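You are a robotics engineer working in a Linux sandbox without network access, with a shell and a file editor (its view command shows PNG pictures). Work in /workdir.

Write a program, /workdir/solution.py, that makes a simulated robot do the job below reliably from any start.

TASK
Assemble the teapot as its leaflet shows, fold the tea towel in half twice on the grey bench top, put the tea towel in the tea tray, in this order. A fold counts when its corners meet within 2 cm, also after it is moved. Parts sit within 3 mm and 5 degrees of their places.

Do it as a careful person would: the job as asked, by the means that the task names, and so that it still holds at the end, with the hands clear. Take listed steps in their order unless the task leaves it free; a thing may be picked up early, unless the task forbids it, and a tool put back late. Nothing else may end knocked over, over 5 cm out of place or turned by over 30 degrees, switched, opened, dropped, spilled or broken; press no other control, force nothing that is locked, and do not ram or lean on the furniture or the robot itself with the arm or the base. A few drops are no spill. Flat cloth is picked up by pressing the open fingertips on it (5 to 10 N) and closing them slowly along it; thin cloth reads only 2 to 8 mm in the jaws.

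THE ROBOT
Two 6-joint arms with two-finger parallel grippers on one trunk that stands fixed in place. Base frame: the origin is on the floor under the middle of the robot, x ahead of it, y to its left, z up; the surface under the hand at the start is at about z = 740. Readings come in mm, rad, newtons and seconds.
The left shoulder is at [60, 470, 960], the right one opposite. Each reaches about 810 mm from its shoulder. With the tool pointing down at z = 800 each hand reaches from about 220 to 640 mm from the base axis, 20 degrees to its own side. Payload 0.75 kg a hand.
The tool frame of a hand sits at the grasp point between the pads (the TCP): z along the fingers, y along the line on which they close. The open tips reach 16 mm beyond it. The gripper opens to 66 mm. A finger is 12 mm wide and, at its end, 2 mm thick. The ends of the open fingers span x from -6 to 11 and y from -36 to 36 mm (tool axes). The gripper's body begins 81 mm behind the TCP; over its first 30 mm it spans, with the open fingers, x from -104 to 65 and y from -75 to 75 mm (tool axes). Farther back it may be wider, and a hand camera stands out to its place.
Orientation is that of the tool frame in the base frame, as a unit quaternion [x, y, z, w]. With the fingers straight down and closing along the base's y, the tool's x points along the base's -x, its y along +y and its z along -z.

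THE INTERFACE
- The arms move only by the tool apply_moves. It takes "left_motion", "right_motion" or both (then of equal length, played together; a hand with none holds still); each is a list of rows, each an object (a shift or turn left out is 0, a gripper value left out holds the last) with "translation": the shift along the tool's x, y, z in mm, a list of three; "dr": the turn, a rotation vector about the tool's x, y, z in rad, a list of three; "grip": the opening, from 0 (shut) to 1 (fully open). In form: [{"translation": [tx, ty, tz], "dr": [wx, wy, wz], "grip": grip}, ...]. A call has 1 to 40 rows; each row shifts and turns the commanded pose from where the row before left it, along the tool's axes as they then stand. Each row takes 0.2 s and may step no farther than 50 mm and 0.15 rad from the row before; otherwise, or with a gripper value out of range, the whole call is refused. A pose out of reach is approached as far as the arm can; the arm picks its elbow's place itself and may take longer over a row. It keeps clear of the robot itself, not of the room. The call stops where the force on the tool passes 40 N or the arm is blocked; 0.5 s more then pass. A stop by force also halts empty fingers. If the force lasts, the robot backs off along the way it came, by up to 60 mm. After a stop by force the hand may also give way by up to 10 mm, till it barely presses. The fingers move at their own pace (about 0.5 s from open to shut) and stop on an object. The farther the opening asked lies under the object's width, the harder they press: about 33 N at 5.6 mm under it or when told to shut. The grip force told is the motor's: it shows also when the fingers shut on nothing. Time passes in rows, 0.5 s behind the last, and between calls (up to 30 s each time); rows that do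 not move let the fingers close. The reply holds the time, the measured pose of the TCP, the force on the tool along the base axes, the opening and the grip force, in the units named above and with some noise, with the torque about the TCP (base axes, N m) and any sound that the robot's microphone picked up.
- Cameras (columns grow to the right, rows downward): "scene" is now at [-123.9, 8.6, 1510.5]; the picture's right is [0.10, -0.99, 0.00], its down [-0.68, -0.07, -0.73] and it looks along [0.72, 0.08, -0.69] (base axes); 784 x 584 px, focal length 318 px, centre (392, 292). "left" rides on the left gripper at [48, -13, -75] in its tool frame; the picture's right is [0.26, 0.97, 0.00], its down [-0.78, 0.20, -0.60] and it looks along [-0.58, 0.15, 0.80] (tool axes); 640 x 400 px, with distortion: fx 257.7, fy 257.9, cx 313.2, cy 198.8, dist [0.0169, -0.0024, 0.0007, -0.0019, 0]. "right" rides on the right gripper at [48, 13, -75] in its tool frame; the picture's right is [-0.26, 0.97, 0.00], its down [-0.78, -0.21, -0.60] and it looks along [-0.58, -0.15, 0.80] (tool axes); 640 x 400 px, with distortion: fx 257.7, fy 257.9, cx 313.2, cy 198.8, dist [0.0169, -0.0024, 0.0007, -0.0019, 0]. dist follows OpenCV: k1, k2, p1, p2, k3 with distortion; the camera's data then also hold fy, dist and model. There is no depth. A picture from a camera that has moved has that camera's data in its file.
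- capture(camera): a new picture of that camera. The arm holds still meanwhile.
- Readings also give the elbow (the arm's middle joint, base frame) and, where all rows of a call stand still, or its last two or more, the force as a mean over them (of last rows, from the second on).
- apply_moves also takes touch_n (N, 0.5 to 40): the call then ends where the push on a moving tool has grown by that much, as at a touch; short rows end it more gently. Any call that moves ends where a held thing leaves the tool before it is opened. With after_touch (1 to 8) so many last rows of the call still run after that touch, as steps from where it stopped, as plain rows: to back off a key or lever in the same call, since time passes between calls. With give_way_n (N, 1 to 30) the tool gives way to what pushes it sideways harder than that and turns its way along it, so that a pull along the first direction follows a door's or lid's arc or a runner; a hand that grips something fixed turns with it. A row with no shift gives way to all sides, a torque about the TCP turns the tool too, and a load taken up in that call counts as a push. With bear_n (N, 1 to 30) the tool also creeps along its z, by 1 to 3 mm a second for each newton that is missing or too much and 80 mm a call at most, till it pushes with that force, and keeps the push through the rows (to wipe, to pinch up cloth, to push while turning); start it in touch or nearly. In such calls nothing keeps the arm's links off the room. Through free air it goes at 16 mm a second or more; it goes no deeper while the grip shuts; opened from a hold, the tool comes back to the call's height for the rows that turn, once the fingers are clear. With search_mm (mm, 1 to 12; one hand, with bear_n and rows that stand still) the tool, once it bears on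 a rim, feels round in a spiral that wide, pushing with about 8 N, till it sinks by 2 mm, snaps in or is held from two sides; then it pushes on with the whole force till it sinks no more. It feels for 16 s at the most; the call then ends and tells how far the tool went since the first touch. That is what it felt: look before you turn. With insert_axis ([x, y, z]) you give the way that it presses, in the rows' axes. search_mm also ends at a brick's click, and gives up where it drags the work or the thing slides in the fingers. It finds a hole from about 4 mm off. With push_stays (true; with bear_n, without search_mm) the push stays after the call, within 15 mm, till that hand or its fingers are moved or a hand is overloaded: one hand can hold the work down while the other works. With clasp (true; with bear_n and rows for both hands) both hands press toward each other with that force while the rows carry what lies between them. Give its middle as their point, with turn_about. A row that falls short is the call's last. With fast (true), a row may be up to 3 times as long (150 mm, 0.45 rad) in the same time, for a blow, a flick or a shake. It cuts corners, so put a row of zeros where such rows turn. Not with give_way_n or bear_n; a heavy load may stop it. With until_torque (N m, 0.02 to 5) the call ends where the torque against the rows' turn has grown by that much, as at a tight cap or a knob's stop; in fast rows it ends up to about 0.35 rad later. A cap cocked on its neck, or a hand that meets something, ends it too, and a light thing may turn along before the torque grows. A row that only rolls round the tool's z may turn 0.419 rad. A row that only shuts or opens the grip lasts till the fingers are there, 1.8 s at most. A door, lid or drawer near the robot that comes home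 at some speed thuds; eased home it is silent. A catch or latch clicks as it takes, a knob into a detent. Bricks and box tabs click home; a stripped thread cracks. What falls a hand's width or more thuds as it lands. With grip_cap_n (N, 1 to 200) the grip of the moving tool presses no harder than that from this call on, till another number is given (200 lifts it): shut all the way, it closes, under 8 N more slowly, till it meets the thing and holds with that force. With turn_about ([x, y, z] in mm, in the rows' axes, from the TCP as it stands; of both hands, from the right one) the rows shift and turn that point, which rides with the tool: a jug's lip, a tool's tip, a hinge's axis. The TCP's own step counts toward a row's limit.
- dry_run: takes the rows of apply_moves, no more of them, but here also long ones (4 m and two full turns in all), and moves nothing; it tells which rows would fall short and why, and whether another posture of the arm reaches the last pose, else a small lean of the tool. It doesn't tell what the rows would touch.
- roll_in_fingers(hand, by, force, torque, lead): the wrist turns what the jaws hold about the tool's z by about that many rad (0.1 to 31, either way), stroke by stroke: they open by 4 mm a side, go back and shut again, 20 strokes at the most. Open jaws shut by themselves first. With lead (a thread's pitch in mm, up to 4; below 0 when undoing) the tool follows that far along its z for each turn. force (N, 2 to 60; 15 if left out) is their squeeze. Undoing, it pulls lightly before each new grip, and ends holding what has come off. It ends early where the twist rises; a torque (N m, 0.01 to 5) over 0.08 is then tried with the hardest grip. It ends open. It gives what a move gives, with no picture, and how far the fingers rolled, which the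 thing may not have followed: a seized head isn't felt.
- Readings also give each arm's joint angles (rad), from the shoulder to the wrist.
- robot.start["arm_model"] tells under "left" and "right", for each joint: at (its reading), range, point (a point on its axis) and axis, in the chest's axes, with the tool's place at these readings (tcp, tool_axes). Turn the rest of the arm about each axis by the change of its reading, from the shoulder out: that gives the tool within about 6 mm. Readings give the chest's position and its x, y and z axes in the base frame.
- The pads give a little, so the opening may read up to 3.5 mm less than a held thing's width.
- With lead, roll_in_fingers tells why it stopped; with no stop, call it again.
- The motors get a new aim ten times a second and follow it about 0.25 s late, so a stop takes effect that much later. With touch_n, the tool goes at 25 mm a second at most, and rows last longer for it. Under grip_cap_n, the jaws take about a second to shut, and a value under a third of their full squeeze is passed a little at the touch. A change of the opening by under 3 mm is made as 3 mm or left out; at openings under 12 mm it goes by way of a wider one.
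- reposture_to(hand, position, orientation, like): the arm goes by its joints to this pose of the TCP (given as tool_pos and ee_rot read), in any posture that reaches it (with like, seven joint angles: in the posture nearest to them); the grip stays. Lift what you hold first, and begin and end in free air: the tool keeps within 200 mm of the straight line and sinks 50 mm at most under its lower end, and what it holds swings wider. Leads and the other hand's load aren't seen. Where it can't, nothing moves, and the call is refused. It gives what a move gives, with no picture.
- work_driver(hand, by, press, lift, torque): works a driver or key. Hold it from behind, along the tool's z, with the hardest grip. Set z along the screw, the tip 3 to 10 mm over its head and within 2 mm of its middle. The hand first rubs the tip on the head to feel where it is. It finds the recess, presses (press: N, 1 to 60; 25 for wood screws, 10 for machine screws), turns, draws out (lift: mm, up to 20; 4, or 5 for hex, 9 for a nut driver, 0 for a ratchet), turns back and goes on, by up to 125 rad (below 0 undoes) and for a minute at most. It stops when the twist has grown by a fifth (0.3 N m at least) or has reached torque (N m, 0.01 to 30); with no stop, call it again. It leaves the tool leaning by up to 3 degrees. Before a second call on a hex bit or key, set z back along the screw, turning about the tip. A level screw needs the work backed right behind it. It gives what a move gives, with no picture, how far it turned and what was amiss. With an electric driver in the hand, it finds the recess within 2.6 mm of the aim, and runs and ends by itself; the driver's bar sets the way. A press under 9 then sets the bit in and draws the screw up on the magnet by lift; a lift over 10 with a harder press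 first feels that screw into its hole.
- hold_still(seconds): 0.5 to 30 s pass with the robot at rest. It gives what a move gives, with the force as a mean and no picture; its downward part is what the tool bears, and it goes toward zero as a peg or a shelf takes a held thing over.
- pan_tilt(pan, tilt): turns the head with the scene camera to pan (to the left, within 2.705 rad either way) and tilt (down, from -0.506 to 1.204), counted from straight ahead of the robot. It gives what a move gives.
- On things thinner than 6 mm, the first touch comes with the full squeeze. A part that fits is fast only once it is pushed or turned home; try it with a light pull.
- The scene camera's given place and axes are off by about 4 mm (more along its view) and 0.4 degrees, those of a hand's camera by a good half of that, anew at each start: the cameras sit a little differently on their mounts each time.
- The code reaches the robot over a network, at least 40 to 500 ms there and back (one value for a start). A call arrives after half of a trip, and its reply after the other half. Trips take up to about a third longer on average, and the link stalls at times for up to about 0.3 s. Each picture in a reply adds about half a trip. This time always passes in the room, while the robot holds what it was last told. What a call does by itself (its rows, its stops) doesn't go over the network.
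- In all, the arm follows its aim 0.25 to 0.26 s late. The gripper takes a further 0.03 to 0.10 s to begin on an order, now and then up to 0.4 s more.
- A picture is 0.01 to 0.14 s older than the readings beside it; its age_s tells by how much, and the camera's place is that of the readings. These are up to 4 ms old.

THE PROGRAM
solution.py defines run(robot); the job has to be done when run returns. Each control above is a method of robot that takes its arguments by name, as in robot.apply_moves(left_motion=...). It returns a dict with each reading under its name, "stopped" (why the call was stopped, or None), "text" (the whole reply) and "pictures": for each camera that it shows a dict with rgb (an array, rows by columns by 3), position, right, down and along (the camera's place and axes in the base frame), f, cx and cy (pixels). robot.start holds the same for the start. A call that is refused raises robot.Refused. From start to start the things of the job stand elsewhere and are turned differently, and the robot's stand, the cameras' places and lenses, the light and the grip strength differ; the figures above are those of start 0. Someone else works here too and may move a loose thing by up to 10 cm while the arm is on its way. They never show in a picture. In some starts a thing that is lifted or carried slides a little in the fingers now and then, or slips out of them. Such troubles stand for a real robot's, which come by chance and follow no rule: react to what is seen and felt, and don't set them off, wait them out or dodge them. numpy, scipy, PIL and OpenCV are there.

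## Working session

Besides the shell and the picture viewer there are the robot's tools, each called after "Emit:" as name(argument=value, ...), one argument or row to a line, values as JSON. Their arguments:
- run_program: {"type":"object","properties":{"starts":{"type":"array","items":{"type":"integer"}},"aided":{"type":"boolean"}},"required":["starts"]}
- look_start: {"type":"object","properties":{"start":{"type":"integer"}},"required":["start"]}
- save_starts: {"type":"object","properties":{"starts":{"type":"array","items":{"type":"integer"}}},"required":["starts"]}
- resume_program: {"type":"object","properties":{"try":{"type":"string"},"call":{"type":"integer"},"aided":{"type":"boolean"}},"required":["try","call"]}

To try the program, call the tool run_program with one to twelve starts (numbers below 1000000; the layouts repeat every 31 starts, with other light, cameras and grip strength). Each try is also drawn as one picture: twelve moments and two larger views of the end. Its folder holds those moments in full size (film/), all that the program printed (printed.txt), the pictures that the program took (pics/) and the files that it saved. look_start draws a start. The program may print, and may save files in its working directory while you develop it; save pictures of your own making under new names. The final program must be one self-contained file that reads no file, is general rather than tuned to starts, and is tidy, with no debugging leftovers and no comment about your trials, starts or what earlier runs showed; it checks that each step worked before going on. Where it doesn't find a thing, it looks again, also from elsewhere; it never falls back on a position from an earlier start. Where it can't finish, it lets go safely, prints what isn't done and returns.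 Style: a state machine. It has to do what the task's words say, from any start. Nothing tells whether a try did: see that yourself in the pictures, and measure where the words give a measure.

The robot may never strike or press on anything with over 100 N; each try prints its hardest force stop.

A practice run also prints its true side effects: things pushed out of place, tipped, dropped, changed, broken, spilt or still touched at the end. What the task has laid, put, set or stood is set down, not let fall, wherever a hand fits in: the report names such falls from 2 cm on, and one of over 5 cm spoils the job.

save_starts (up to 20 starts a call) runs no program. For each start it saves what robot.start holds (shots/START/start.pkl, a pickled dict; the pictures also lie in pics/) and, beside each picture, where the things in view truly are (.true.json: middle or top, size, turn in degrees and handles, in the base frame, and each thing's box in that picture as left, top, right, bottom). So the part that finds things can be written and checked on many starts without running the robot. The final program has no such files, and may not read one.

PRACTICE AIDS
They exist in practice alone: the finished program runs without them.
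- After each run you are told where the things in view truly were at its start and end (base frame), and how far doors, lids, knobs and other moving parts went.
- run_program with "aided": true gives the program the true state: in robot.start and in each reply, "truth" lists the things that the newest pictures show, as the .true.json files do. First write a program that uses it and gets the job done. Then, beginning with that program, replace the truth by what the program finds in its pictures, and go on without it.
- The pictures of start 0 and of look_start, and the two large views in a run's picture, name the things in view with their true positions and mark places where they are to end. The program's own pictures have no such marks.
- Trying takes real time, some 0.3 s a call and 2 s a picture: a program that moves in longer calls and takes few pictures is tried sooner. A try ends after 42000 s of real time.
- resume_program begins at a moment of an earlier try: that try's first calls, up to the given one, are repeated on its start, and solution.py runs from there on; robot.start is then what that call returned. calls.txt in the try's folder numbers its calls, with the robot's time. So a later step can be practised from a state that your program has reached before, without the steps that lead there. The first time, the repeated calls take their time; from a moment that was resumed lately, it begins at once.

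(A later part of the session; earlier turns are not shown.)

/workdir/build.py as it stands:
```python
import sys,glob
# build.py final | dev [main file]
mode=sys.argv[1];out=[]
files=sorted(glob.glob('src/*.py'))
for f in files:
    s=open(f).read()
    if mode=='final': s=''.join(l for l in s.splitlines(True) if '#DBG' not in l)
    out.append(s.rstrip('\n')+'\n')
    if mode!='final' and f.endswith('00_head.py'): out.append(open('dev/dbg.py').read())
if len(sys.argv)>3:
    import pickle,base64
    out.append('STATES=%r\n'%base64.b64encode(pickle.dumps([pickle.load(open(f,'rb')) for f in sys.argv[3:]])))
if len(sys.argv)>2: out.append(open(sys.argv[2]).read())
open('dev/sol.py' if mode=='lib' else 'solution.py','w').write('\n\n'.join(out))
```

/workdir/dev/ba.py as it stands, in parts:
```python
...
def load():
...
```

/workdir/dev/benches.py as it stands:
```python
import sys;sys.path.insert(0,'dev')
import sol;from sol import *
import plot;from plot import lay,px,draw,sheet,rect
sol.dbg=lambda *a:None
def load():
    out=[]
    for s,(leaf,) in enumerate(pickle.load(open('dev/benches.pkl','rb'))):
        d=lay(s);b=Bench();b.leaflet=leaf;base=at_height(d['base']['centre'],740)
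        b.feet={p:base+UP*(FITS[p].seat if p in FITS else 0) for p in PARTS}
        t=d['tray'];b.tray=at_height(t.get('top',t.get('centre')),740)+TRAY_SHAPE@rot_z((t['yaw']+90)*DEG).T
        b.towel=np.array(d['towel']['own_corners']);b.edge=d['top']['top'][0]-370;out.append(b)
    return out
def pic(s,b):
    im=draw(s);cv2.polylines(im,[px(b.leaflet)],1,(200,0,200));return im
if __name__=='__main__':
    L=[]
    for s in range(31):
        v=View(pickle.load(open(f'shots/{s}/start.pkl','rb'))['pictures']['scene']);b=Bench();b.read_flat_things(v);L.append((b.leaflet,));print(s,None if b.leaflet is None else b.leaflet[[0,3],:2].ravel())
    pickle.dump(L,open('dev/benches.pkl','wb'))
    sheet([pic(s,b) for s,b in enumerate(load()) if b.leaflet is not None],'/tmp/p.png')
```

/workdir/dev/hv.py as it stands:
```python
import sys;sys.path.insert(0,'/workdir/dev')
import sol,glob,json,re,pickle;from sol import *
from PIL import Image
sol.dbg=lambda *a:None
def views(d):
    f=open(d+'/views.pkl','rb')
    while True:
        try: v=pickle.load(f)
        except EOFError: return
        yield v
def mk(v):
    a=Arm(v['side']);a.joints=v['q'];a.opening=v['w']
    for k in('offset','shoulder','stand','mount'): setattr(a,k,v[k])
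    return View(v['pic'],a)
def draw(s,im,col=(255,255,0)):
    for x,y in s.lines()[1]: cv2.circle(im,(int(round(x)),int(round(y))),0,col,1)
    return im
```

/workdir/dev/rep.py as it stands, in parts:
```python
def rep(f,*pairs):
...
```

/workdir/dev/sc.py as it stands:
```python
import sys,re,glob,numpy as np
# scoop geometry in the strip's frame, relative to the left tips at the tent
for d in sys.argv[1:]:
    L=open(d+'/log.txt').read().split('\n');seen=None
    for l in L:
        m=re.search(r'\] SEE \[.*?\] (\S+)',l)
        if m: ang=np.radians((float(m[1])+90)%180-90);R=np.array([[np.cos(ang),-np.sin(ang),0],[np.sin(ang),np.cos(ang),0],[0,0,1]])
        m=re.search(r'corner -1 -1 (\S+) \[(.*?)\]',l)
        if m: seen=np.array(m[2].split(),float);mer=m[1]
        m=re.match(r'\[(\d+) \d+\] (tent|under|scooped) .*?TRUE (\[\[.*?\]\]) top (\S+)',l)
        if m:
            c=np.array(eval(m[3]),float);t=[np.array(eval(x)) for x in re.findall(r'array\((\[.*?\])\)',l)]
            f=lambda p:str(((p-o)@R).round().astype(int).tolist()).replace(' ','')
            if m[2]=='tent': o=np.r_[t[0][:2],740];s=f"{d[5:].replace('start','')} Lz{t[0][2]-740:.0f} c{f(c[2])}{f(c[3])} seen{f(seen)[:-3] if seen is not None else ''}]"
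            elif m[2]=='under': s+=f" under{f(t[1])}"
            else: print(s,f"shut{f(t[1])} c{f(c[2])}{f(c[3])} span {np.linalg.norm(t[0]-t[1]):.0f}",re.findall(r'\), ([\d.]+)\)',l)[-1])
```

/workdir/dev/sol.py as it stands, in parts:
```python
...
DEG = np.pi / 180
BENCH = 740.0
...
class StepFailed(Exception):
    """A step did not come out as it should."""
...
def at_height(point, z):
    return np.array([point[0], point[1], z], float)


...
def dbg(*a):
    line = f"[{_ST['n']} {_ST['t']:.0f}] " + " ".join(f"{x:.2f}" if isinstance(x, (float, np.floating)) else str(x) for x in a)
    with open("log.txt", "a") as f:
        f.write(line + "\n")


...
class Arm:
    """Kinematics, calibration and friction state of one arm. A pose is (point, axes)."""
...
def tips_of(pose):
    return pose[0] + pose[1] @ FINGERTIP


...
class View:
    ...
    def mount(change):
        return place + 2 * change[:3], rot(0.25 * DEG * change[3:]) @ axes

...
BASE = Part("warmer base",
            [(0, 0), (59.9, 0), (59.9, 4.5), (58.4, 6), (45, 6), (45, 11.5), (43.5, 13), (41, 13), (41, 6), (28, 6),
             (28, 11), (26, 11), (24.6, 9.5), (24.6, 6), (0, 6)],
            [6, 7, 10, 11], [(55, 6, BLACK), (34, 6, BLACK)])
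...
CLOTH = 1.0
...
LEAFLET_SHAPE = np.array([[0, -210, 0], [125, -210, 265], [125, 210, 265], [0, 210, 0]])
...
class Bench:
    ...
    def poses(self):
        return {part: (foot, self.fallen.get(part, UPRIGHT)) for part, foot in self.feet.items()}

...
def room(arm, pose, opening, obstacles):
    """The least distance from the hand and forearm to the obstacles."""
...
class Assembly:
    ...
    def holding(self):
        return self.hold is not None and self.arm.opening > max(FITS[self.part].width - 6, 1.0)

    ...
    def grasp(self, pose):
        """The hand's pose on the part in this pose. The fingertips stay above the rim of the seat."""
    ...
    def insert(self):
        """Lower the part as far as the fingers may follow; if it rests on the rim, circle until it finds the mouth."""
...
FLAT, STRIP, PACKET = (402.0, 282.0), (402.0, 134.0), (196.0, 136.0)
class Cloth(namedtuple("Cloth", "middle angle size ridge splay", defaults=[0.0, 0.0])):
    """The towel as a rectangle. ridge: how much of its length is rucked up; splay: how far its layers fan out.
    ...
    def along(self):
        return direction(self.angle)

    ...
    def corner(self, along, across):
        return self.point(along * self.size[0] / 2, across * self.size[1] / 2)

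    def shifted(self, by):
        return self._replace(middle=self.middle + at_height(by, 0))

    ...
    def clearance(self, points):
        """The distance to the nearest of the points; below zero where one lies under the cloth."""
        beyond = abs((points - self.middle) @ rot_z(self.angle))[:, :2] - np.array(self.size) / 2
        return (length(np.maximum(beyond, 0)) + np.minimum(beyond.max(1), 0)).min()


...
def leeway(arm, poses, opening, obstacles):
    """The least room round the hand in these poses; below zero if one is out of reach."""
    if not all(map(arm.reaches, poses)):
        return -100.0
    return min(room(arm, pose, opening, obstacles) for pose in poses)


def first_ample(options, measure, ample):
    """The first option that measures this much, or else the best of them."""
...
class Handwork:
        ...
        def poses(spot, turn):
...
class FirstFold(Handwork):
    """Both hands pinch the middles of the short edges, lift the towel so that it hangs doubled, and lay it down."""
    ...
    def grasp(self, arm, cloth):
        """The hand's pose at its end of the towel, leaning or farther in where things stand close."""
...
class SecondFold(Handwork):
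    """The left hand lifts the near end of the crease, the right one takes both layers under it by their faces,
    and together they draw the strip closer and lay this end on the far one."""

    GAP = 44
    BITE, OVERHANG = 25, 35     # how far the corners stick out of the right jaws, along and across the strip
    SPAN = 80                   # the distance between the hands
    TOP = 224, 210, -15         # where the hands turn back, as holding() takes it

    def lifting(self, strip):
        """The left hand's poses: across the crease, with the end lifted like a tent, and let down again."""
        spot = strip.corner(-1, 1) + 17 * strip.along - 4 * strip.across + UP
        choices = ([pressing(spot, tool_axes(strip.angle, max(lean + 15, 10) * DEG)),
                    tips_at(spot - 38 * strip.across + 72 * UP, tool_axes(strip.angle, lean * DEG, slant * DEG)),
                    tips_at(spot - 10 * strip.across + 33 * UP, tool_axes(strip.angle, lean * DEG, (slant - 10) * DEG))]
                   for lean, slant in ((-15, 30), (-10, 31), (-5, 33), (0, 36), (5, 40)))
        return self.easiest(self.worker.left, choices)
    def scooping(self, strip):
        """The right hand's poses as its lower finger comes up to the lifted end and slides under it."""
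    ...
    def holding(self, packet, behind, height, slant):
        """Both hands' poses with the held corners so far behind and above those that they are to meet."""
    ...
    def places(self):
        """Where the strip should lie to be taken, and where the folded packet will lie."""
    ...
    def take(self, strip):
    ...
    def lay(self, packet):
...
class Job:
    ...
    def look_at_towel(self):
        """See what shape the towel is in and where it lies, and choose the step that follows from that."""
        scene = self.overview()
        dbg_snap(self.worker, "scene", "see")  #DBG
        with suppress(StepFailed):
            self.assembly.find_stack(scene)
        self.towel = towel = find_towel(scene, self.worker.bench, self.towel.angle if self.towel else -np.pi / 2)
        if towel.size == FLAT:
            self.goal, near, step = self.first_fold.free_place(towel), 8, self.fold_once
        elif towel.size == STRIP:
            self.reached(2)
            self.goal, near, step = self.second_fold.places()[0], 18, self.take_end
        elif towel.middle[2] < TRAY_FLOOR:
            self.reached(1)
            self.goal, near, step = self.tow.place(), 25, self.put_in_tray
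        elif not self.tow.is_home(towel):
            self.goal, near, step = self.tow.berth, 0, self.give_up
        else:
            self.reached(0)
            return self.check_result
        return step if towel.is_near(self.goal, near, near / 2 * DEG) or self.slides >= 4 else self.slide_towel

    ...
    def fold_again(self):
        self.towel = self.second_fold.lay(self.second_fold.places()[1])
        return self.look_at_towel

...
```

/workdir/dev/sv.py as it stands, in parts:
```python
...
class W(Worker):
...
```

View /tmp/m.png

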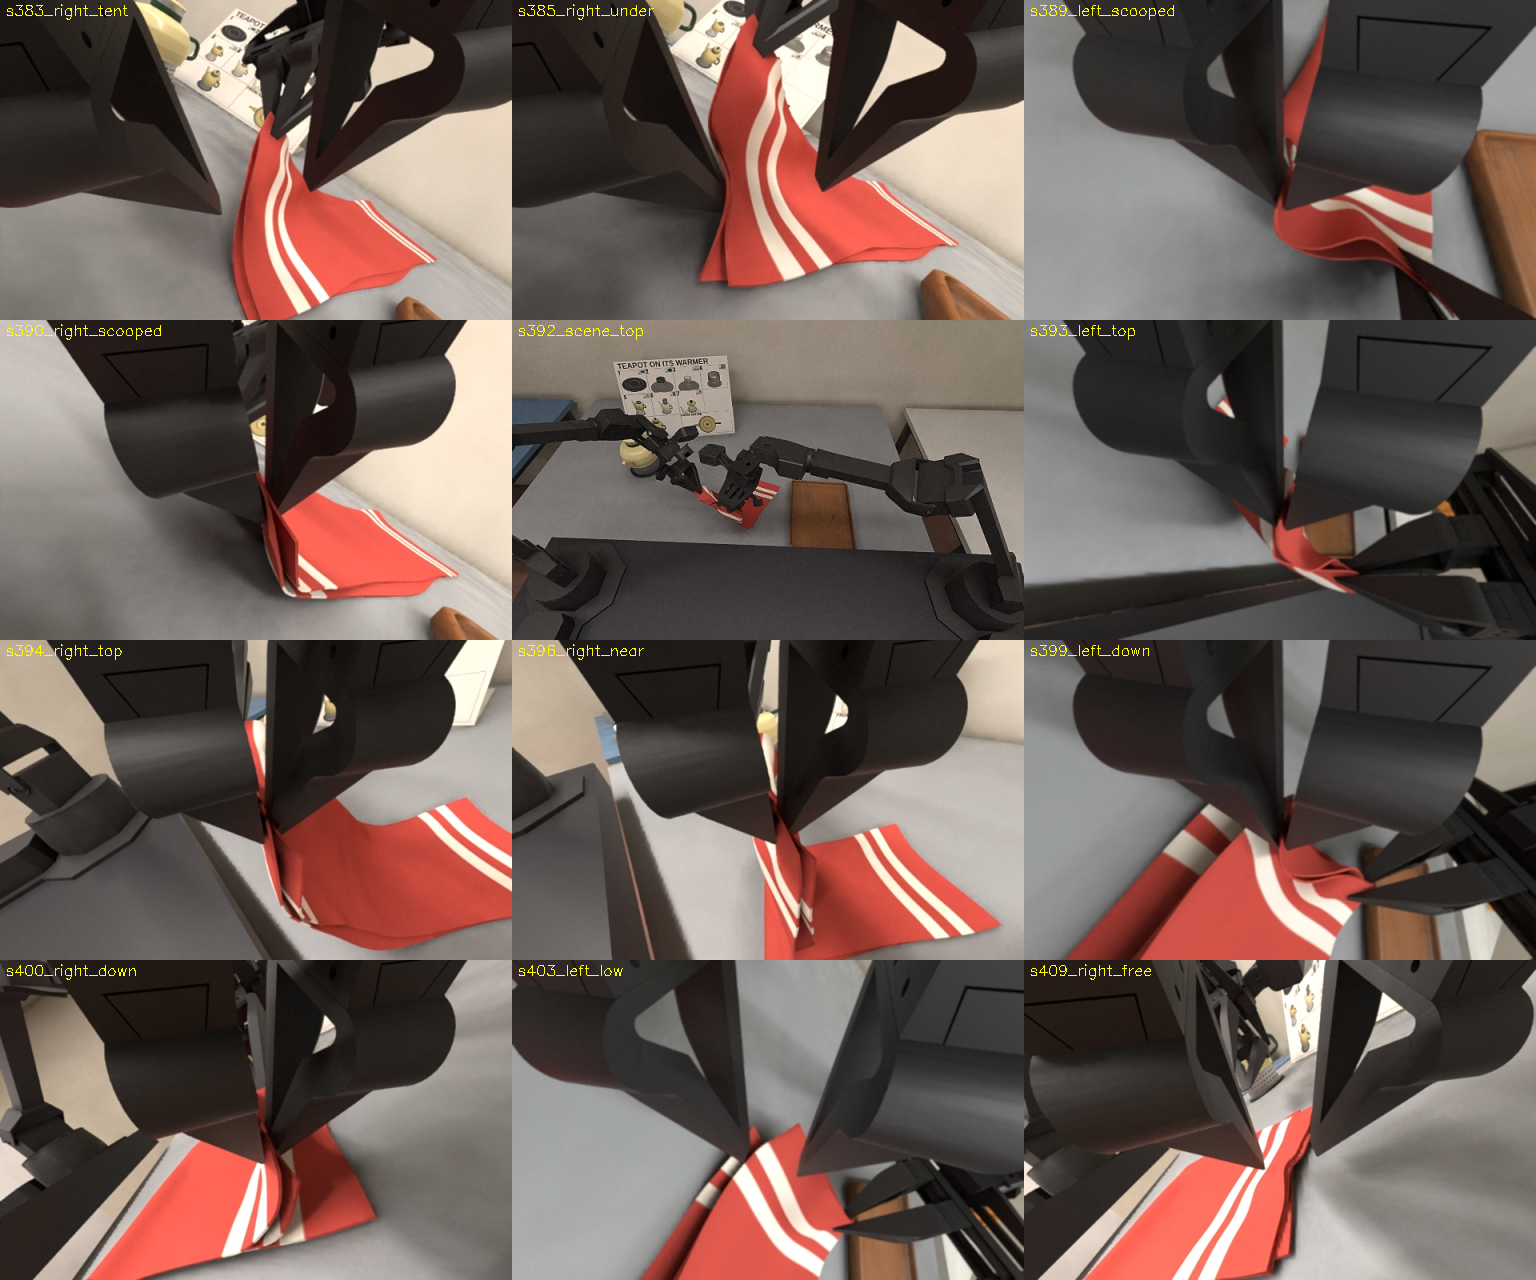

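```bash
cd /workdir && python dev/sc.py runs/06[0-4]_*[0-9] 2>/dev/null | sed 's/seen[^ ]*//' ; for d in runs/064_*; do python dev/sc.py $d| sed 's/seen[^ ]*//'; done
```

```text
061_106 Lz74 c[-28,-92,1][-22,-96,3]  under[15,-61,17] shut[2,-54,20] c[-20,-87,28][-12,-91,31] span 82 2.6
061_107 Lz72 c[-27,-92,1][-21,-96,3]  under[10,-60,16] shut[0,-53,17] c[-21,-86,23][-12,-91,28] span 82 2.4
061_112 Lz76 c[-23,-93,1][-18,-95,4]  under[13,-62,18] shut[-1,-54,17] c[-21,-84,24][-12,-88,27] span 84 2.5
062_112 Lz76 c[-28,-88,1][-21,-92,2]  under[11,-61,16] shut[-1,-53,16] c[-22,-83,25][-14,-87,27] span 83 2.5
062_117 Lz73 c[-26,-87,1][-19,-90,4]  under[11,-61,19] shut[-4,-51,18] c[-20,-69,1][-13,-75,25] span 83 1.9
062_117 Lz78 c[-29,-85,1][-22,-90,4]  under[12,-57,17] shut[-1,-48,18] c[-22,-78,28][-14,-82,31] span 77 2.6
062_118 Lz72 c[-23,-92,1][-18,-95,3]  under[14,-59,19] shut[2,-50,21] c[-18,-84,27][-8,-88,30] span 79 2.6
062_119 Lz74 c[-25,-90,1][-20,-96,3]  under[9,-61,17] shut[0,-54,17] c[-20,-82,28][-14,-86,30] span 84 2.4
062_120 Lz72 c[-26,-93,1][-22,-96,3]  under[12,-62,18] shut[-3,-55,19] c[-23,-89,23][-16,-93,26] span 83 2.4
062_121 Lz72 c[-28,-91,1][-22,-96,3]  under[14,-62,19] shut[-1,-52,20] c[-22,-81,26][-15,-86,29] span 81 2.4
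062_122 Lz72 c[-28,-92,1][-23,-95,3]  under[13,-59,19] shut[-2,-50,20] c[-23,-85,27][-15,-89,30] span 80 2.5
062_123 Lz76 c[-31,-91,2][-25,-96,4]  under[15,-61,17] shut[2,-52,15] c[-22,-83,30][-16,-86,32] span 83 2.4
062_124 Lz74 c[-30,-92,1][-24,-95,4]  under[12,-64,16] shut[-1,-55,20] c[-24,-84,30][-15,-88,33] span 82 2.4
062_125 Lz74 c[-25,-91,1][-19,-93,3]  under[10,-61,17] shut[-4,-54,19] c[-21,-83,24][-15,-86,25] span 83 2.6
062_126 Lz75 c[-30,-91,1][-24,-96,3]  under[11,-59,18] shut[-1,-52,17] c[-20,-86,28][-14,-89,29] span 83 2.6
062_135 Lz73 c[-29,-89,1][-24,-92,3]  under[9,-61,18] shut[-1,-53,19] c[-23,-79,30][-16,-82,32] span 84 2.5
064_190 Lz73 c[-31,-90,1][-24,-94,4]  under[12,-65,18] shut[-3,-57,16] c[-23,-84,27][-17,-87,29] span 86 2.6
064_191 Lz74 c[-25,-91,1][-20,-95,3]  under[9,-62,17] shut[-2,-56,14] c[-24,-84,18][-16,-89,23] span 85 2.5
064_197 Lz72 c[-29,-89,1][-24,-93,3]  under[12,-61,18] shut[-2,-51,23] c[-24,-79,33][-16,-83,35] span 80 2.6
```

```bash
cd /workdir && python - <<'E'
import sys;sys.path.insert(0,'dev')
from hv import *
ims=[]
for d in sorted(glob.glob('runs/063_*')):
    fs=sorted(glob.glob(d+'/pics/*_left.png'));ims.append((d[-3:],cv2.imread(fs[-1])))
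for d in sorted(glob.glob('runs/06[124]_*')):
    try: v=[v for v in views(d) if v['side']=='left' and v['tag']=='look_at']
    except Exception: continue
    if len(v)>2: ims.append((d[5:].replace('start',''),v[-1]['pic']['rgb'][...,::-1]))
out=[]
for n,im in ims:
    im=cv2.resize(np.ascontiguousarray(im[:250,60:460]),(256,160),interpolation=cv2.INTER_AREA);cv2.putText(im,n,(150,15),0,.5,(0,255,255));out.append(im)
while len(out)%6: out.append(out[0]*0)
cv2.imwrite('/tmp/m.png',np.vstack([np.hstack(out[i:i+6]) for i in range(0,len(out),6)]))
E
```

```text
(no output)
```

View /tmp/m.png

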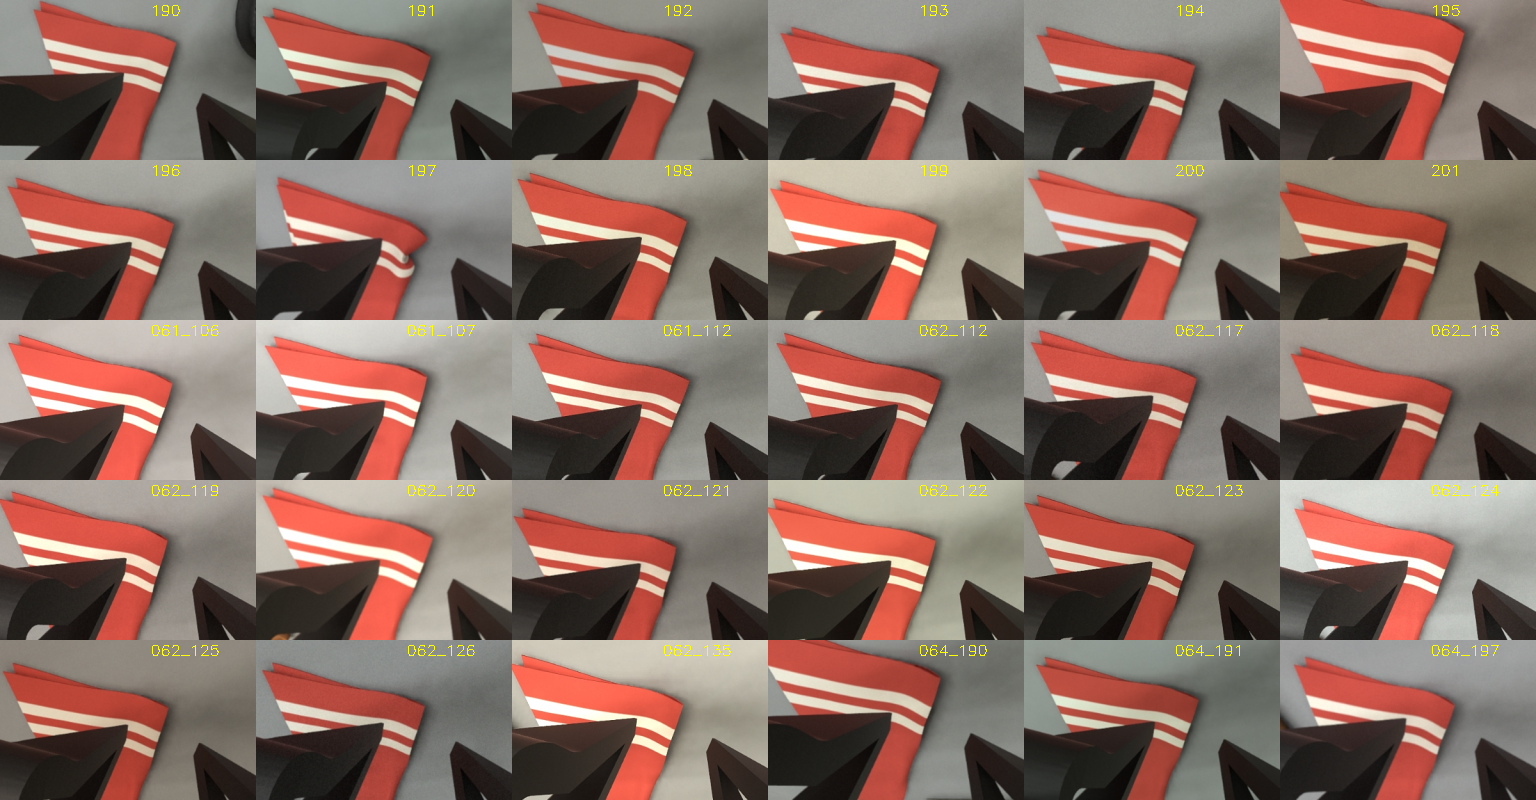

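```bash
cd /workdir && python - <<'E'
import sys;sys.path.insert(0,'dev')
from sv import *
for d in sorted(glob.glob('runs/063_*')):
    fs=sorted(glob.glob(d+'/pics/*.json'));names=[f.split('_')[-1][:-5] for f in fs]
    i=next(i for i in range(len(fs)-5,0,-1) if names[i:i+5]==['scene','left','left','right','right'])
    o=[]
    for k,side in((2,'left'),(4,'right')):
        j=json.load(open(fs[i+k]));a=Arm(side)
        ax=np.column_stack([j[k] for k in('right','down','along')]);R=ax@a.mount[1].T;p=np.array(j['position'])-R@a.mount[0]
        o+=[tips_of((p,R)).round(),round(np.arcsin(-R[2,0])/DEG)]
    print(d[-3:],*o)
for d in sorted(glob.glob('runs/06[24]_*')):
    for f in glob.glob(d+'/state*.pkl'):
        s=pickle.load(open(f,'rb'))
        if s.get('state')=='fold_once':
            w=W(s);F=FirstFold(w);flat=Cloth(*s['towel']);g={a:F.grasp(a,flat) for a in w.arms}
            print(d[5:],[(round(201-abs((tips_of(p)-flat.middle)@flat.along)),round(np.arcsin(-p[1][2,0])/DEG)) for p in g.values()],round(w.bench.handle/DEG))
E
```

```text
190 [362.  85. 900.] -12 [ 320. -305.  861.] 2
191 [401. 174. 904.] -14 [ 419. -199.  866.] -21
192 [380. 194. 864.] -24 [ 341. -170.  864.] 0
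193 [442. 206. 905.] -26 [ 478. -162.  865.] -13
194 [348. 168. 901.] -15 [ 334. -227.  860.] 1
195 [420. 112. 903.] -15 [ 409. -271.  864.] -2
196 [348. 189. 856.] -12 [ 353. -199.  860.] 0
197 [391. 379. 868.] -16 [381. -15. 864.] 9
198 [439. 236. 862.] -16 [ 431. -159.  858.] 1
199 [384. 236. 860.] -13 [ 410. -158.  865.] 2
200 [437. 137. 901.] -12 [ 430. -253.  861.] 1
201 [388. 236. 903.] -15 [ 381. -133.  867.] -11
062_start112 [(15, -15), (15, 0)] 180
062_start117 [(15, -15), (15, 0)] 186
062_start118 [(15, -15), (15, 0)] 178
062_start119 [(15, -15), (15, 0)] 180
062_start120 [(15, -15), (15, 0)] 178
062_start121 [(15, -25), (15, 0)] 180
062_start122 [(15, -15), (15, 0)] 358
062_start123 [(15, -15), (15, 0)] 178
062_start124 [(15, -15), (15, 10)] 180
062_start125 [(15, -15), (15, 0)] 180
062_start126 [(15, -15), (15, 0)] 180
062_start135 [(15, -15), (15, 10)] 0
064_start190 [(15, -15), (15, 0)] 178
064_start191 [(15, -15), (15, -20)] 180
064_start197 [(15, -15), (15, 10)] 36
```

```bash
cd /workdir && cat src/75_assembly.py; cat dev/rep.py
```

```text
# ---------------------------------------------------------------- assembling the teapot

class Assembly:
    """Puts the teapot together on its base, part by part."""

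    def __init__(self, worker):
        self.worker, self.bench = worker, worker.bench
        self.built = [BASE]
        self.part = DISH            # the part in hand, or about to be taken
        self.arm = None             # the arm that handles it
        self.axes = None            # the tool's axes for taking it and for putting it down
        self.seen = None            # the last sighting of it from close by
        self.hold = None            # its foot and axes in the tool frame
        self.goal = None            # where it is to stand, unless that is its seat

    @property
    def builder(self):
        return min(self.worker.arms, key=lambda arm: length(arm.shoulder - self.bench.feet[BASE]))

    @property
    def seat(self):
        fit = FITS[self.part]
        # The play in the seat is used to keep the stack over the middle of the base.
        socket, base = self.bench.feet[fit.socket if fit.socket in self.built else BASE], self.bench.feet[BASE]
        off = at_height(socket - base, 0)
        return at_height(socket - off * min(0.8 / (length(off) + 1e-6), 1), base[2] + fit.seat)

    @property
    def landmark(self):
        """The part by which the stack is best recognised."""
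        return [part for part in self.built if part.radius > 40][-1]

    def sighting(self, view, part, reach, screens=None):
        poses = self.bench.poses
        return Sighting(view, part, poses[part], {**poses, **(screens or {})}).search(reach)

    def shift_stack(self, foot):
        shift = at_height(foot - self.bench.feet[self.landmark], 0)
        self.bench.feet.update({part: self.bench.feet[part] + shift for part in self.built})

    def look_for(self, scene, part):
        """The part as the scene camera shows it: near its last place, or else anywhere on the bench."""
        seen = self.sighting(scene, part, 3).refine()
        if seen.merit < GOOD_MATCH:
            seen = scan(scene, part, self.bench.feet[part][2] if part in self.built else BENCH)
        dbg("around", part.name, seen.merit, seen.foot, seen.tilt / DEG, bearing(seen.axes[:, 2]) / DEG, dbg_true(part))  #DBG
        if seen.merit < GOOD_MATCH:
            raise StepFailed(f"the {part.name} is not to be seen")
        return seen

    def find_stack(self, scene):
        self.shift_stack(self.look_for(scene, self.landmark).foot)
        self.bench.handle = handle_bearing(scene, self.bench.feet[TEAPOT])

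    def find_standing(self, scene, part):
        seen = self.look_for(scene, part)
        if length(seen.foot - self.seat) > 20:
            seen = Sighting(scene, part, (self.bench.on_top(seen.foot), UPRIGHT)).search(3).refine()
        self.bench.note(part, seen.foot, seen.axes)

    def find_fallen(self, scene):
        """Find the strainer, the one part that is tall enough to tip over and roll away."""
        spot = self.bench.find_stray(scene, self.worker.first_scene, STRAINER)
        seen = likeliest(scene, STRAINER, [(pose, 1) for pose in fallen_poses(spot, 24)], 5, 40, self.bench.poses)
        dbg("fallen", seen.merit, seen.foot, seen.tilt / DEG, bearing(seen.axes[:, 2]) / DEG, dbg_true(STRAINER))  #DBG
        self.bench.note(STRAINER, seen.foot, seen.axes)

    def look_around(self, scene):
        """Find the loose parts and the stack anew."""
        for part in PARTS[len(self.built):]:
            if part is not STRAINER:
                self.find_standing(scene, part)
        self.find_stack(scene)
        if STRAINER not in self.built:
            try:
                self.find_standing(scene, STRAINER)
            except StepFailed:
                self.find_fallen(scene)

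    def check_complete(self, scene):
        self.find_stack(scene)
        if length(self.look_for(scene, LID).foot - self.bench.feet[LID]) > 12:
            raise StepFailed("the lid is not on the teapot")

    def holds(self, arm, start, end, onto):
        """The cost and the tool axes at both ends for taking the part from one place to another."""
        part, bench = self.part, self.bench
        around, beside = bench.obstacles(part, *(onto if start[2] > BENCH + 4 else [])), bench.obstacles(part, *onto)
        best = np.inf, None, None
        for lean in LEANS:
            if 2 * lean / DEG > best[0]:
                break
            across = bench.handle + np.array([90, -90]) * DEG if part is TEAPOT else None
            cost, pick = best_hold(arm, part, start, lean, around, across)
            if pick is not None:
                # With handle and spout in line with the robot, the teapot leaves most room beside it.
                favourite = -arm.sign * 90 * DEG if part is TEAPOT else None
                more, place = best_hold(arm, part, end, lean, beside, favourite=favourite)
                if cost + more < best[0]:
                    best = cost + more, pick, place
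        return best

    def hemmed_in(self, part):
        """Whether the teapot, once it stands on the warmer, would leave the hand little room at this part."""
        foot, base = self.bench.feet[part], self.bench.feet[BASE]
        teapot = [base + FITS[TEAPOT].seat * UP + surface(TEAPOT, handle) for handle in (0, np.pi)]
        obstacles = np.concatenate([self.bench.obstacles(part, TEAPOT), *teapot])
        return length(foot - base) < 220 and all(best_hold(self.builder, part, foot, lean, obstacles)[0] > 35
                                                 for lean in LEANS)

    def handy_spots(self):
        """Free spots for the part, those that suit the builder first."""
        spots = [spot for spot in self.bench.open_spots(80, self.part)
                 if abs(spot[1]) < 250 and length(spot - self.bench.feet[BASE]) > 230]
        return sorted(spots, key=lambda spot: abs(length((spot - self.builder.shoulder)[:2]) - 520) + 0.1 * spot[0])

    def plan(self):
        """Choose the part, the arm and the hold: straight to the seat, or else to a spot that suits the builder."""
        due = PARTS[len(self.built)]
        self.part = next(filter(self.hemmed_in, (STRAINER, LID)), due) if due is TEAPOT else due
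        if self.part in self.bench.fallen:
            return self.plan_righting()
        self.arm, self.goal, foot, cost = self.builder, None, self.bench.feet[self.part], np.inf
        if self.part is due:
            cost, *self.axes = self.holds(self.arm, foot, self.seat, self.built)
            if cost < 100 or length(foot - self.seat) < 20 and cost < np.inf:
                return
        giver = min(self.worker.arms, key=lambda arm: length(arm.shoulder - foot))
        for spot in self.handy_spots():
            first, *axes = self.holds(giver, foot, spot, [])
            if first < cost and self.holds(self.builder, spot, self.seat, self.built)[0] < min(cost, 120):
                self.arm, self.goal, self.axes = giver, spot, axes
                return
        if cost == np.inf:
            raise StepFailed(f"no hand can take the {self.part.name} to its place")

    def plan_righting(self):
        """Choose a hold on the fallen strainer that leans toward its foot, so that a turn of the wrist stands it up.

        Where there is none, the strainer is first laid down on a better spot.
        """
        pose, obstacles, holds = self.bench.poses[STRAINER], self.bench.obstacles(STRAINER), []
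        for arm, way, lean, roll in product(self.worker.arms, (1, -1), np.arange(-45, 61, 5) * DEG,
                                            np.arange(-40, 41, 20) * DEG):
            pick = rot(roll * pose[1][:, 2]) @ tool_axes(bearing(-way * pose[1][:, 2]), way * lean)
            cost = hold_cost(arm, STRAINER, collar_grasp(pose, pick), obstacles) + 100 * (lean < 0)
            if cost < np.inf:
                holds.append((cost + (abs(lean - FALLEN / 2) + abs(roll)) / DEG, arm, pick, way, lean))
        holds.sort(key=lambda hold: hold[0])
        for (_, arm, pick, way, lean), spot in product(holds, self.handy_spots()[:25]):
            turn = np.clip(lean + 45 * DEG, 60 * DEG, FALLEN) if lean >= 0 else 0
            for aside in (0, 30, -30, 60, -60, 90, -90) if turn or way > 0 else (135, -135, 105, -105, 75, -75):
                place = tool_axes(bearing(spot - arm.shoulder) + aside * DEG, way * (lean - turn))
                landing = on_edge(spot, place @ pick.T @ pose[1])
                if hold_cost(arm, STRAINER, collar_grasp(landing, place), obstacles) < 20:
                    self.arm, self.goal, self.axes = arm, spot, [pick, place]
                    return
        raise StepFailed("no hand can stand the strainer up")

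    def unseated_poses(self):
        """The ways in which the part may rest on the rim of its seat: level, or with one side sunk in."""
        depth = min(FITS[self.part].depth, 9)
        angle = depth / (2 * self.part.section[1, 0])
        return [(self.seat + depth * UP, UPRIGHT),
                *((self.seat + depth / 2 * UP, rot(angle * direction(k * 45 * DEG))) for k in range(8))]

    def find_part(self, reach):
        """The part as the hand's camera sees it, where it should be."""
        (foot, axes), view = self.bench.poses[self.part], self.worker.hand_view(self.arm)
        middle, guesses = foot + self.part.height / 2 * axes[:, 2], [((foot, UPRIGHT), 1)]
        if self.part in self.bench.fallen:
            guesses = [(pose, 1) for pose in fallen_poses(self.bench.on_top(middle), 60)]
        elif length((foot - self.seat)[:2]) < 20:
            guesses = [((self.seat, UPRIGHT), 1)] + [(pose, 0.9) for pose in self.unseated_poses()]
        seen = likeliest(view, self.part, guesses, reach, 25, self.bench.poses)
        dbg("seen", self.part.name, seen.merit, seen.foot, seen.tilt / DEG, bearing(seen.axes[:, 2]) / DEG, dbg_true(self.part))  #DBG
        if seen.merit < (FAIR_MATCH if length(seen.middle - middle) < 8 else GOOD_MATCH):
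            raise StepFailed(f"the {self.part.name} is not where it was")
        self.bench.note(self.part, seen.foot, seen.axes)
        self.seen = seen

    def holding(self):
        return self.hold is not None and self.arm.opening > max(FITS[self.part].width - 6, 1.0)

    def over_seat(self):
        """Whether the hand is where a part that left it would have dropped onto its seat."""
        point, axes = self.arm.pose
        return self.hold is not None and length((point + axes @ self.hold[0] - self.seat)[:2]) < 15

    def check_hold(self):
        """See that the part is in the fingers, and how far it has slid or swung in them."""
        if not self.holding():
            raise StepFailed(f"the {self.part.name} is not in the fingers")
        view = self.worker.hand_view(self.arm)
        seen, axes = as_held(view, self.part, self.hold), view.tool[1]
        dbg("hold", self.part.name, self.arm.opening, seen.merit, seen.foot, seen.tilt / DEG, (seen.foot - view.tool[0]) @ axes - self.hold[0], dbg_true(self.part))  #DBG
        if seen.merit > FAIR_MATCH:
            self.hold = (seen.foot - view.tool[0]) @ axes, axes.T @ seen.axes
        return seen

    def approach(self):
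        """Look at the part from close by; returns whether it lies the way that the hold was planned for."""
        worker, arm, part = self.worker, self.arm, self.part
        dbg("plan", part.name, arm.side, self.goal, [(round(bearing(-a[:, 0]) / DEG), round(np.arcsin(-a[2, 0]) / DEG)) for a in self.axes])  #DBG
        worker.park(*(other for other in worker.arms if other is not arm))
        worker.grip([arm], MAX_OPENING, grip_cap_n=FITS[part].squeeze)
        pose = self.bench.poses[part]
        worker.travel(arm, vantage(self.grasp(pose)))
        self.find_part(30)
        return part not in self.bench.fallen or length(self.seen.axes[:, 2] - pose[1][:, 2]) < 8 * DEG

    def grasp(self, pose):
        """The hand's pose on the part in this pose. The fingertips stay above the rim of the seat."""
        fit, (foot, axes) = FITS[self.part], pose
        if self.part in self.bench.fallen:
            return collar_grasp(pose, self.axes[0])
        if length((foot - self.seat)[:2]) < 20:
            foot = at_height(foot, max(foot[2], self.seat[2] + fit.depth + 1.5 - fit.tips))
        return grasp_pose(self.arm, self.part, foot + fit.tips * (axes[:, 2] - UP), self.axes[0])

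    def pick(self):
        worker, arm, seen, fit = self.worker, self.arm, self.seen, FITS[self.part]
        grasp = self.grasp((seen.foot, seen.axes))
        worker.grip([arm], fit.gap)
        worker.move(arm, raised(grasp, 25), raised(grasp, 15), step=12)
        worker.settle(arm, raised(grasp, 14), 1.5, 4)
        worker.settle(arm, grasp, 1.2, 4)
        worker.grip([arm], *np.linspace(fit.gap, fit.width, 4)[1:], 0, grip_cap_n=fit.squeeze)
        point, axes = arm.pose
        foot, axis = (seen.foot - point) @ axes, seen.axes[:, 2] @ axes
        squared = rot(np.cross(axis, unit(axis * [1, 0, 1])))   # The jaws centre the part and square it up.
        self.hold = np.array([foot[0], -arm.sign * fit.aside, foot[2]]), squared @ axes.T @ seen.axes
        worker.shift(arm, (14 + fit.depth * (seen.foot[2] > BENCH + 4)) * UP, step=6)
        self.check_hold()

    def holding_at(self, foot):
        """The pose that has the held part upright on this point; the fallen strainer rocks upright by itself."""
        axes = self.axes[1]
        if self.part in self.bench.fallen:
            foot = on_edge(foot, axes @ self.hold[1])[0]
        else:
            axes = rot(np.cross(axes @ self.hold[1][:, 2], UP)) @ axes
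        return foot - axes @ self.hold[0], axes

    def carry_to(self, pose):
        load = self.hold[0] + surface(self.part, self.bench.handle) @ self.hold[1].T
        self.worker.travel(self.arm, pose, self.part, load, step=20)

    def carry(self):
        """Take the part over its seat, and see on the way whether the stack still stands where it did."""
        arm, fit = self.arm, FITS[self.part]
        above = raised(self.holding_at(self.seat), fit.depth + 20)
        back, aside = unit(at_height(above[1][:, 0], 0)), above[1][:, 1]
        obstacles = self.bench.obstacles(self.part)
        shifts = [30 * back + 30 * UP, 150 * back, 110 * aside + 40 * UP, -110 * aside + 40 * UP, 200 * back + 80 * UP]
        for shift in shifts[self.part is TEAPOT:]:
            pose = above[0] + shift, above[1]
            if arm.reaches(pose) and room(arm, pose, arm.opening, obstacles) > 15:
                self.carry_to(pose)
                held = self.check_hold()
                seen = self.sighting(held.view, self.landmark, 30, {self.part: (held.foot, held.axes)}).refine()
                dbg("stack?", seen.merit, seen.share, seen.foot - self.bench.feet[self.landmark])  #DBG
                if seen.merit > 0.35:
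                    if length(seen.foot - self.bench.feet[self.landmark]) > 3 or fit.socket is BASE:
                        self.shift_stack(seen.foot)
                    self.carry_to(raised(self.holding_at(self.seat), fit.depth + 20))
                    return
        raise StepFailed(f"the {self.landmark.name} is not where it was")

    def release(self, foot):
        worker, arm, fit = self.worker, self.arm, FITS[self.part]
        worker.grip([arm], fit.width + 4, min(fit.width + 14, MAX_OPENING))
        self.bench.note(self.part, foot, arm.pose[1] @ self.hold[1])
        self.hold = None
        if self.part is TEAPOT:
            self.bench.handle += bearing(self.axes[1][:, 0]) - bearing(self.axes[0][:, 0])
        point, axes = arm.pose
        worker.shift(arm, 25 * UP, step=6)
        worker.grip([arm], MAX_OPENING)
        worker.move(arm, vantage((point + fit.aside * (0.5 * UP - arm.sign * axes[:, 1]), axes)))

    def set_down(self):
        """Stand the part on the spot from which it is to be taken anew."""
        self.carry_to(raised(self.holding_at(self.goal), 18))
        self.check_hold()
        with suppress(StepFailed):      # A stop this low means that the part already rests on something.
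            self.worker.move(self.arm, self.holding_at(self.goal), step=4)
        self.release(self.goal)

    def put_back(self):
        """Stand the held part on the free spot that is nearest to where it came from."""
        bench, lean = self.bench, np.arcsin(-self.axes[1][2, 0])
        headings = [bearing(-self.axes[0][:, 0])] if self.part is TEAPOT else None
        spots = bench.open_spots(self.part.radius + 40, self.part)
        for spot in sorted(spots, key=lambda spot: length(spot - bench.feet[self.part])):
            axes = best_hold(self.arm, self.part, spot, lean, bench.obstacles(self.part), headings)[1]
            if axes is not None:
                self.goal, self.axes[1] = spot, axes
                return self.set_down()
        raise StepFailed(f"there is no spot to put the {self.part.name} down")

    def insert(self):
        """Lower the part as far as the fingers may follow; if it rests on the rim, circle until it finds the mouth."""
        worker, arm, fit = self.worker, self.arm, FITS[self.part]
        for radius in (1.5, 3.0):
            self.check_hold()
            point, axes = home = self.holding_at(self.seat)
            lowest = max(self.seat[2] + fit.depth - tips_of(home)[2] + 6 * abs(axes[2, 0]), 0)
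            inside = max(fit.depth - 7, lowest)
            worker.settle(arm, raised(home, fit.depth + 3), 1.0, 5)
            worker.move(arm, raised(home, inside), step=2)
            dbg("lowered", arm.pose[0] - home[0] - inside * UP, inside, arm.force)  #DBG
            if arm.pose[0][2] - point[2] > inside + 2:
                worker.follow({arm: [(point + radius * min(4 - 4 * t, 1) * direction(6 * np.pi * t) + inside * UP, axes)
                                     for t in np.linspace(0, 1, 22)]})
                dbg("circled", arm.pose[0] - home[0] - inside * UP, arm.force)  #DBG
            if arm.pose[0][2] - point[2] < inside + 2.5:
                if inside > lowest:
                    worker.move(arm, raised(home, lowest), step=5)
                return self.release(self.seat)
            if radius > 2 and arm.pose[0][2] - point[2] < 14:
                return self.release(self.seat)
            worker.move(arm, raised(home, fit.depth + 8), step=4)
        raise StepFailed(f"the {self.part.name} does not go into its seat")

    def check_seat(self):
        """Whether the part was seen to sit level in its seat; if so, it counts as built."""
        part, seen = self.part, self.seen
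        if length(seen.foot - self.seat) > 20:
            return False
        if self.landmark is BASE:
            base = self.sighting(seen.view, BASE, 8).refine()
            if base.merit > GOOD_MATCH:
                self.shift_stack(base.foot)
        dbg("SEATED", part.name, seen.merit, seen.foot - self.seat, seen.tilt / DEG, dbg_true(part), dbg_true(FITS[part].socket))  #DBG
        if seen.tilt > 2.5 * DEG or abs(seen.foot[2] - self.seat[2]) > 2 or length(seen.foot - self.seat) > 5:
            return False
        self.bench.feet[part] = at_height(seen.foot, self.seat[2])
        self.built.append(part)
        return True
def rep(f,*pairs):
    f='/workdir/'+(f if '/' in f else __import__('glob').glob(f'/workdir/src/{f}*')[0][9:]);s=open(f).read()
    for a,b in zip(pairs[::2],pairs[1::2]):
        if '...' in a and a not in s:
            x,y=a.split('...');assert s.count(x)==1,(x,s.count(x));i=s.index(x);j=s.index(y,i+len(x)) if y else len(s);s=s[:i]+b+s[j:]
        else:
            assert s.count(a)==1,(a,s.count(a));s=s.replace(a,b)
    open(f,'w').write(s)
```

```bash
cd /workdir && python - <<'E'
import sys;sys.path.insert(0,'dev')
from rep import rep
rep('85','''    TOP = 224, 210, -15         # where the hands turn back, as holding() takes it
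''','''    # The hands' way over, as holding() takes it: they turn back, look at the far end, and come down on it.
    WAY = (224, 210, -15), (159, 172, -2), (110, 118, -5), (64, 80, -10), (27, 48, -22), (7, 30, -35)

    def __init__(self, worker):
        super().__init__(worker)
        self.places = None      # where the strip should lie to be taken, and where the folded packet will lie
''',
'''    def places(self):...    def take(self''','''    def room_at(self, places):
        """The least room that the cloth and the hands have while the fold is made there."""
        (left, right), (strip, packet) = self.worker.arms, places
        obstacles, footprints = self.bench.obstacles(), self.bench.footprints()
        way = [self.holding(packet, *point) for point in self.WAY]
        lefts = self.lifting(strip.shifted((0, -12))) + [poses[left] for poses in way]
        way.append(self.holding(packet, -35, 30, -35))
        rights = self.scooping(strip.shifted((0, 15))) + [poses[right] for poses in way]
        return min(leeway(left, lefts, self.GAP, obstacles), leeway(right, rights, self.GAP, obstacles),
                   *(cloth.clearance(footprints) + 8 for cloth in places))

    def possible_places(self):
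        """Places for the strip and the packet that touch nothing, the handiest first."""
        footprints, pairs = self.bench.footprints(), []
        for angle, x, y, near in product(range(-55, 11, 5), (370, 390, 410), range(-100, 121, 10), (350, 330)):
            packet = Cloth(at_height((x, y), BENCH + CLOTH), angle * DEG, PACKET)
            strip = packet._replace(size=STRIP)
            strip = strip.shifted(strip.along * (near - strip.corner(-1, -1)[0]) / strip.along[0])
            free = min(strip.clearance(footprints), packet.clearance(footprints), 30)
            if free > 5:
                pairs.append((abs(angle + 33) / 5 + abs(y) / 20 + abs(x - 400) / 20 - near / 5 - free, strip, packet))
        return [pair[1:] for pair in sorted(pairs, key=lambda pair: pair[0])]

    def place(self):
        """Where the strip should lie. A place once chosen is kept for as long as it leaves room."""
        if self.places is None or self.room_at(self.places) < 10:
            gap, self.places = first_ample(self.possible_places(), self.room_at, 20)
            strip, packet = self.places; footprints = self.bench.footprints(); dbg("fold place", gap, strip.middle, packet.middle, strip.angle / DEG, strip.clearance(footprints), packet.clearance(footprints))  #DBG
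            if gap < 4:
                raise StepFailed("there is no room for the second fold")
        return self.places[0]

''')
rep('90','self.second_fold.places()[0]','self.second_fold.place()','self.second_fold.lay(self.second_fold.places()[1])','self.second_fold.lay()')
E
python build.py lib
cat > dev/plan_2.py <<'E'
from benches import *
B=load()
def mkw(s,h):
    b=B[s]
    if b.leaflet is None or b.leaflet[0,0]<550: b.leaflet=np.array([740,b.feet[BASE][1]-130,740])+LEAFLET_SHAPE
    b.handle=h*DEG
    class W: pass
    w=W();w.left,w.right=w.arms=Arm('left'),Arm('right');w.bench=b;return w
if __name__=='__main__':
  for s in range(int(sys.argv[1]),31,2):
    w=mkw(s,float(sys.argv[2]));out=[];t=time.time()
    sol.dbg=lambda *a:out.append(' '.join(f'{x:.0f}' if isinstance(x,float) else str(x[:2].round()) if isinstance(x,np.ndarray) else str(x) for x in a))
    try: SecondFold(w).place()
    except StepFailed as e: out.append(str(e).upper())
    print(s,w.bench.feet[BASE][:2].round(),w.bench.tray.mean(0)[:2].round(),*out,f'{time.time()-t:.1f}s',flush=True)
E
(timeout 560 python dev/plan_2.py 0 180 >/tmp/a & timeout 560 python dev/plan_2.py 1 180 >/tmp/b; wait); sort -n /tmp/a /tmp/b
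```

```text
0 [519. 439.] [ 435. -213.] fold place 14 [560.  -9.] [370.  80.] -25 25 20 28.2s
1 [440. 484.] [ 362. -237.] fold place 19 [553. -74.] [390.  40.] -35 22 39 24.2s
2 [484. 341.] [ 397. -298.] fold place 21 [547. -85.] [410.  30.] -40 33 59 2.1s
3 [469. 262.] [ 339. -379.] fold place 21 [ 547. -132.] [390.   0.] -40 52 40 0.2s
4 [432. 190.] [ 334. -459.] fold place 17 [ 553. -168.] [370. -40.] -35 50 19 43.2s
5 [507. 274.] [ 373. -316.] fold place 20 [ 547. -122.] [390.  10.] -40 32 39 0.3s
6 [426. 329.] [ 354. -297.] fold place 20 [ 547. -122.] [390.  10.] -40 31 39 1.5s
7 [484. 335.] [ 382. -279.] fold place 21 [547. -85.] [410.  30.] -40 22 59 19.3s
8 [431. 325.] [ 371. -353.] fold place 23 [ 547. -132.] [390.   0.] -40 52 40 1.0s
9 [526. 275.] [ 384. -427.] fold place 25 [ 540. -130.] [410.   0.] -45 37 61 0.4s
10 [452. 294.] [ 322. -326.] fold place 23 [ 547. -132.] [390.   0.] -40 64 40 1.0s
11 [525. 490.] [ 335. -148.] fold place 14 [560.  -9.] [370.  80.] -25 10 20 19.9s
12 [492. 349.] [ 375. -272.] fold place 21 [547. -85.] [410.  30.] -40 23 59 19.9s
13 [535. 355.] [ 391. -301.] fold place 21 [547. -85.] [410.  30.] -40 39 59 1.1s
14 [594. 262.] [ 421. -378.] fold place 23 [ 547. -132.] [390.   0.] -40 41 40 1.0s
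15 [439. 345.] [ 341. -276.] fold place 23 [ 547. -105.] [410.  10.] -40 31 59 1.2s
16 [522. 301.] [ 334. -352.] fold place 23 [ 547. -132.] [390.   0.] -40 83 40 0.9s
17 [611. 353.] [ 390. -284.] fold place 21 [547. -85.] [410.  30.] -40 21 59 25.2s
18 [506. 309.] [ 369. -339.] fold place 23 [ 547. -132.] [390.   0.] -40 47 40 1.0s
19 [499. 242.] [ 410. -398.] fold place 23 [ 547. -132.] [390.   0.] -40 61 40 0.3s
20 [485. 288.] [ 380. -347.] fold place 23 [ 547. -132.] [390.   0.] -40 43 40 1.0s
21 [476. 445.] [ 391. -238.] fold place 17 [553. -54.] [390.  60.] -35 11 39 36.8s
22 [526. 269.] [ 403. -397.] fold place 23 [ 547. -132.] [390.   0.] -40 63 40 0.4s
23 [424. 310.] [ 362. -394.] fold place 23 [ 547. -132.] [390.   0.] -40 91 40 1.0s
24 [490. 394.] [ 401. -334.] fold place 23 [ 547. -105.] [410.  10.] -40 40 59 1.7s
25 [428. 413.] [ 373. -267.] fold place 21 [547. -85.] [410.  30.] -40 31 59 2.0s
26 [481. 402.] [ 354. -288.] fold place 23 [ 547. -105.] [410.  10.] -40 31 59 1.2s
27 [485. 259.] [ 420. -364.] fold place 20 [ 547. -122.] [390.  10.] -40 37 39 1.7s
28 [443. 390.] [ 334. -227.] fold place 21 [547. -85.] [410.  30.] -40 13 23 8.0s
29 [494. 287.] [ 349. -365.] fold place 23 [ 547. -132.] [390.   0.] -40 59 40 0.5s
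30 [454. 319.] [ 389. -402.] fold place 23 [ 547. -132.] [390.   0.] -40 78 40 1.0s
```

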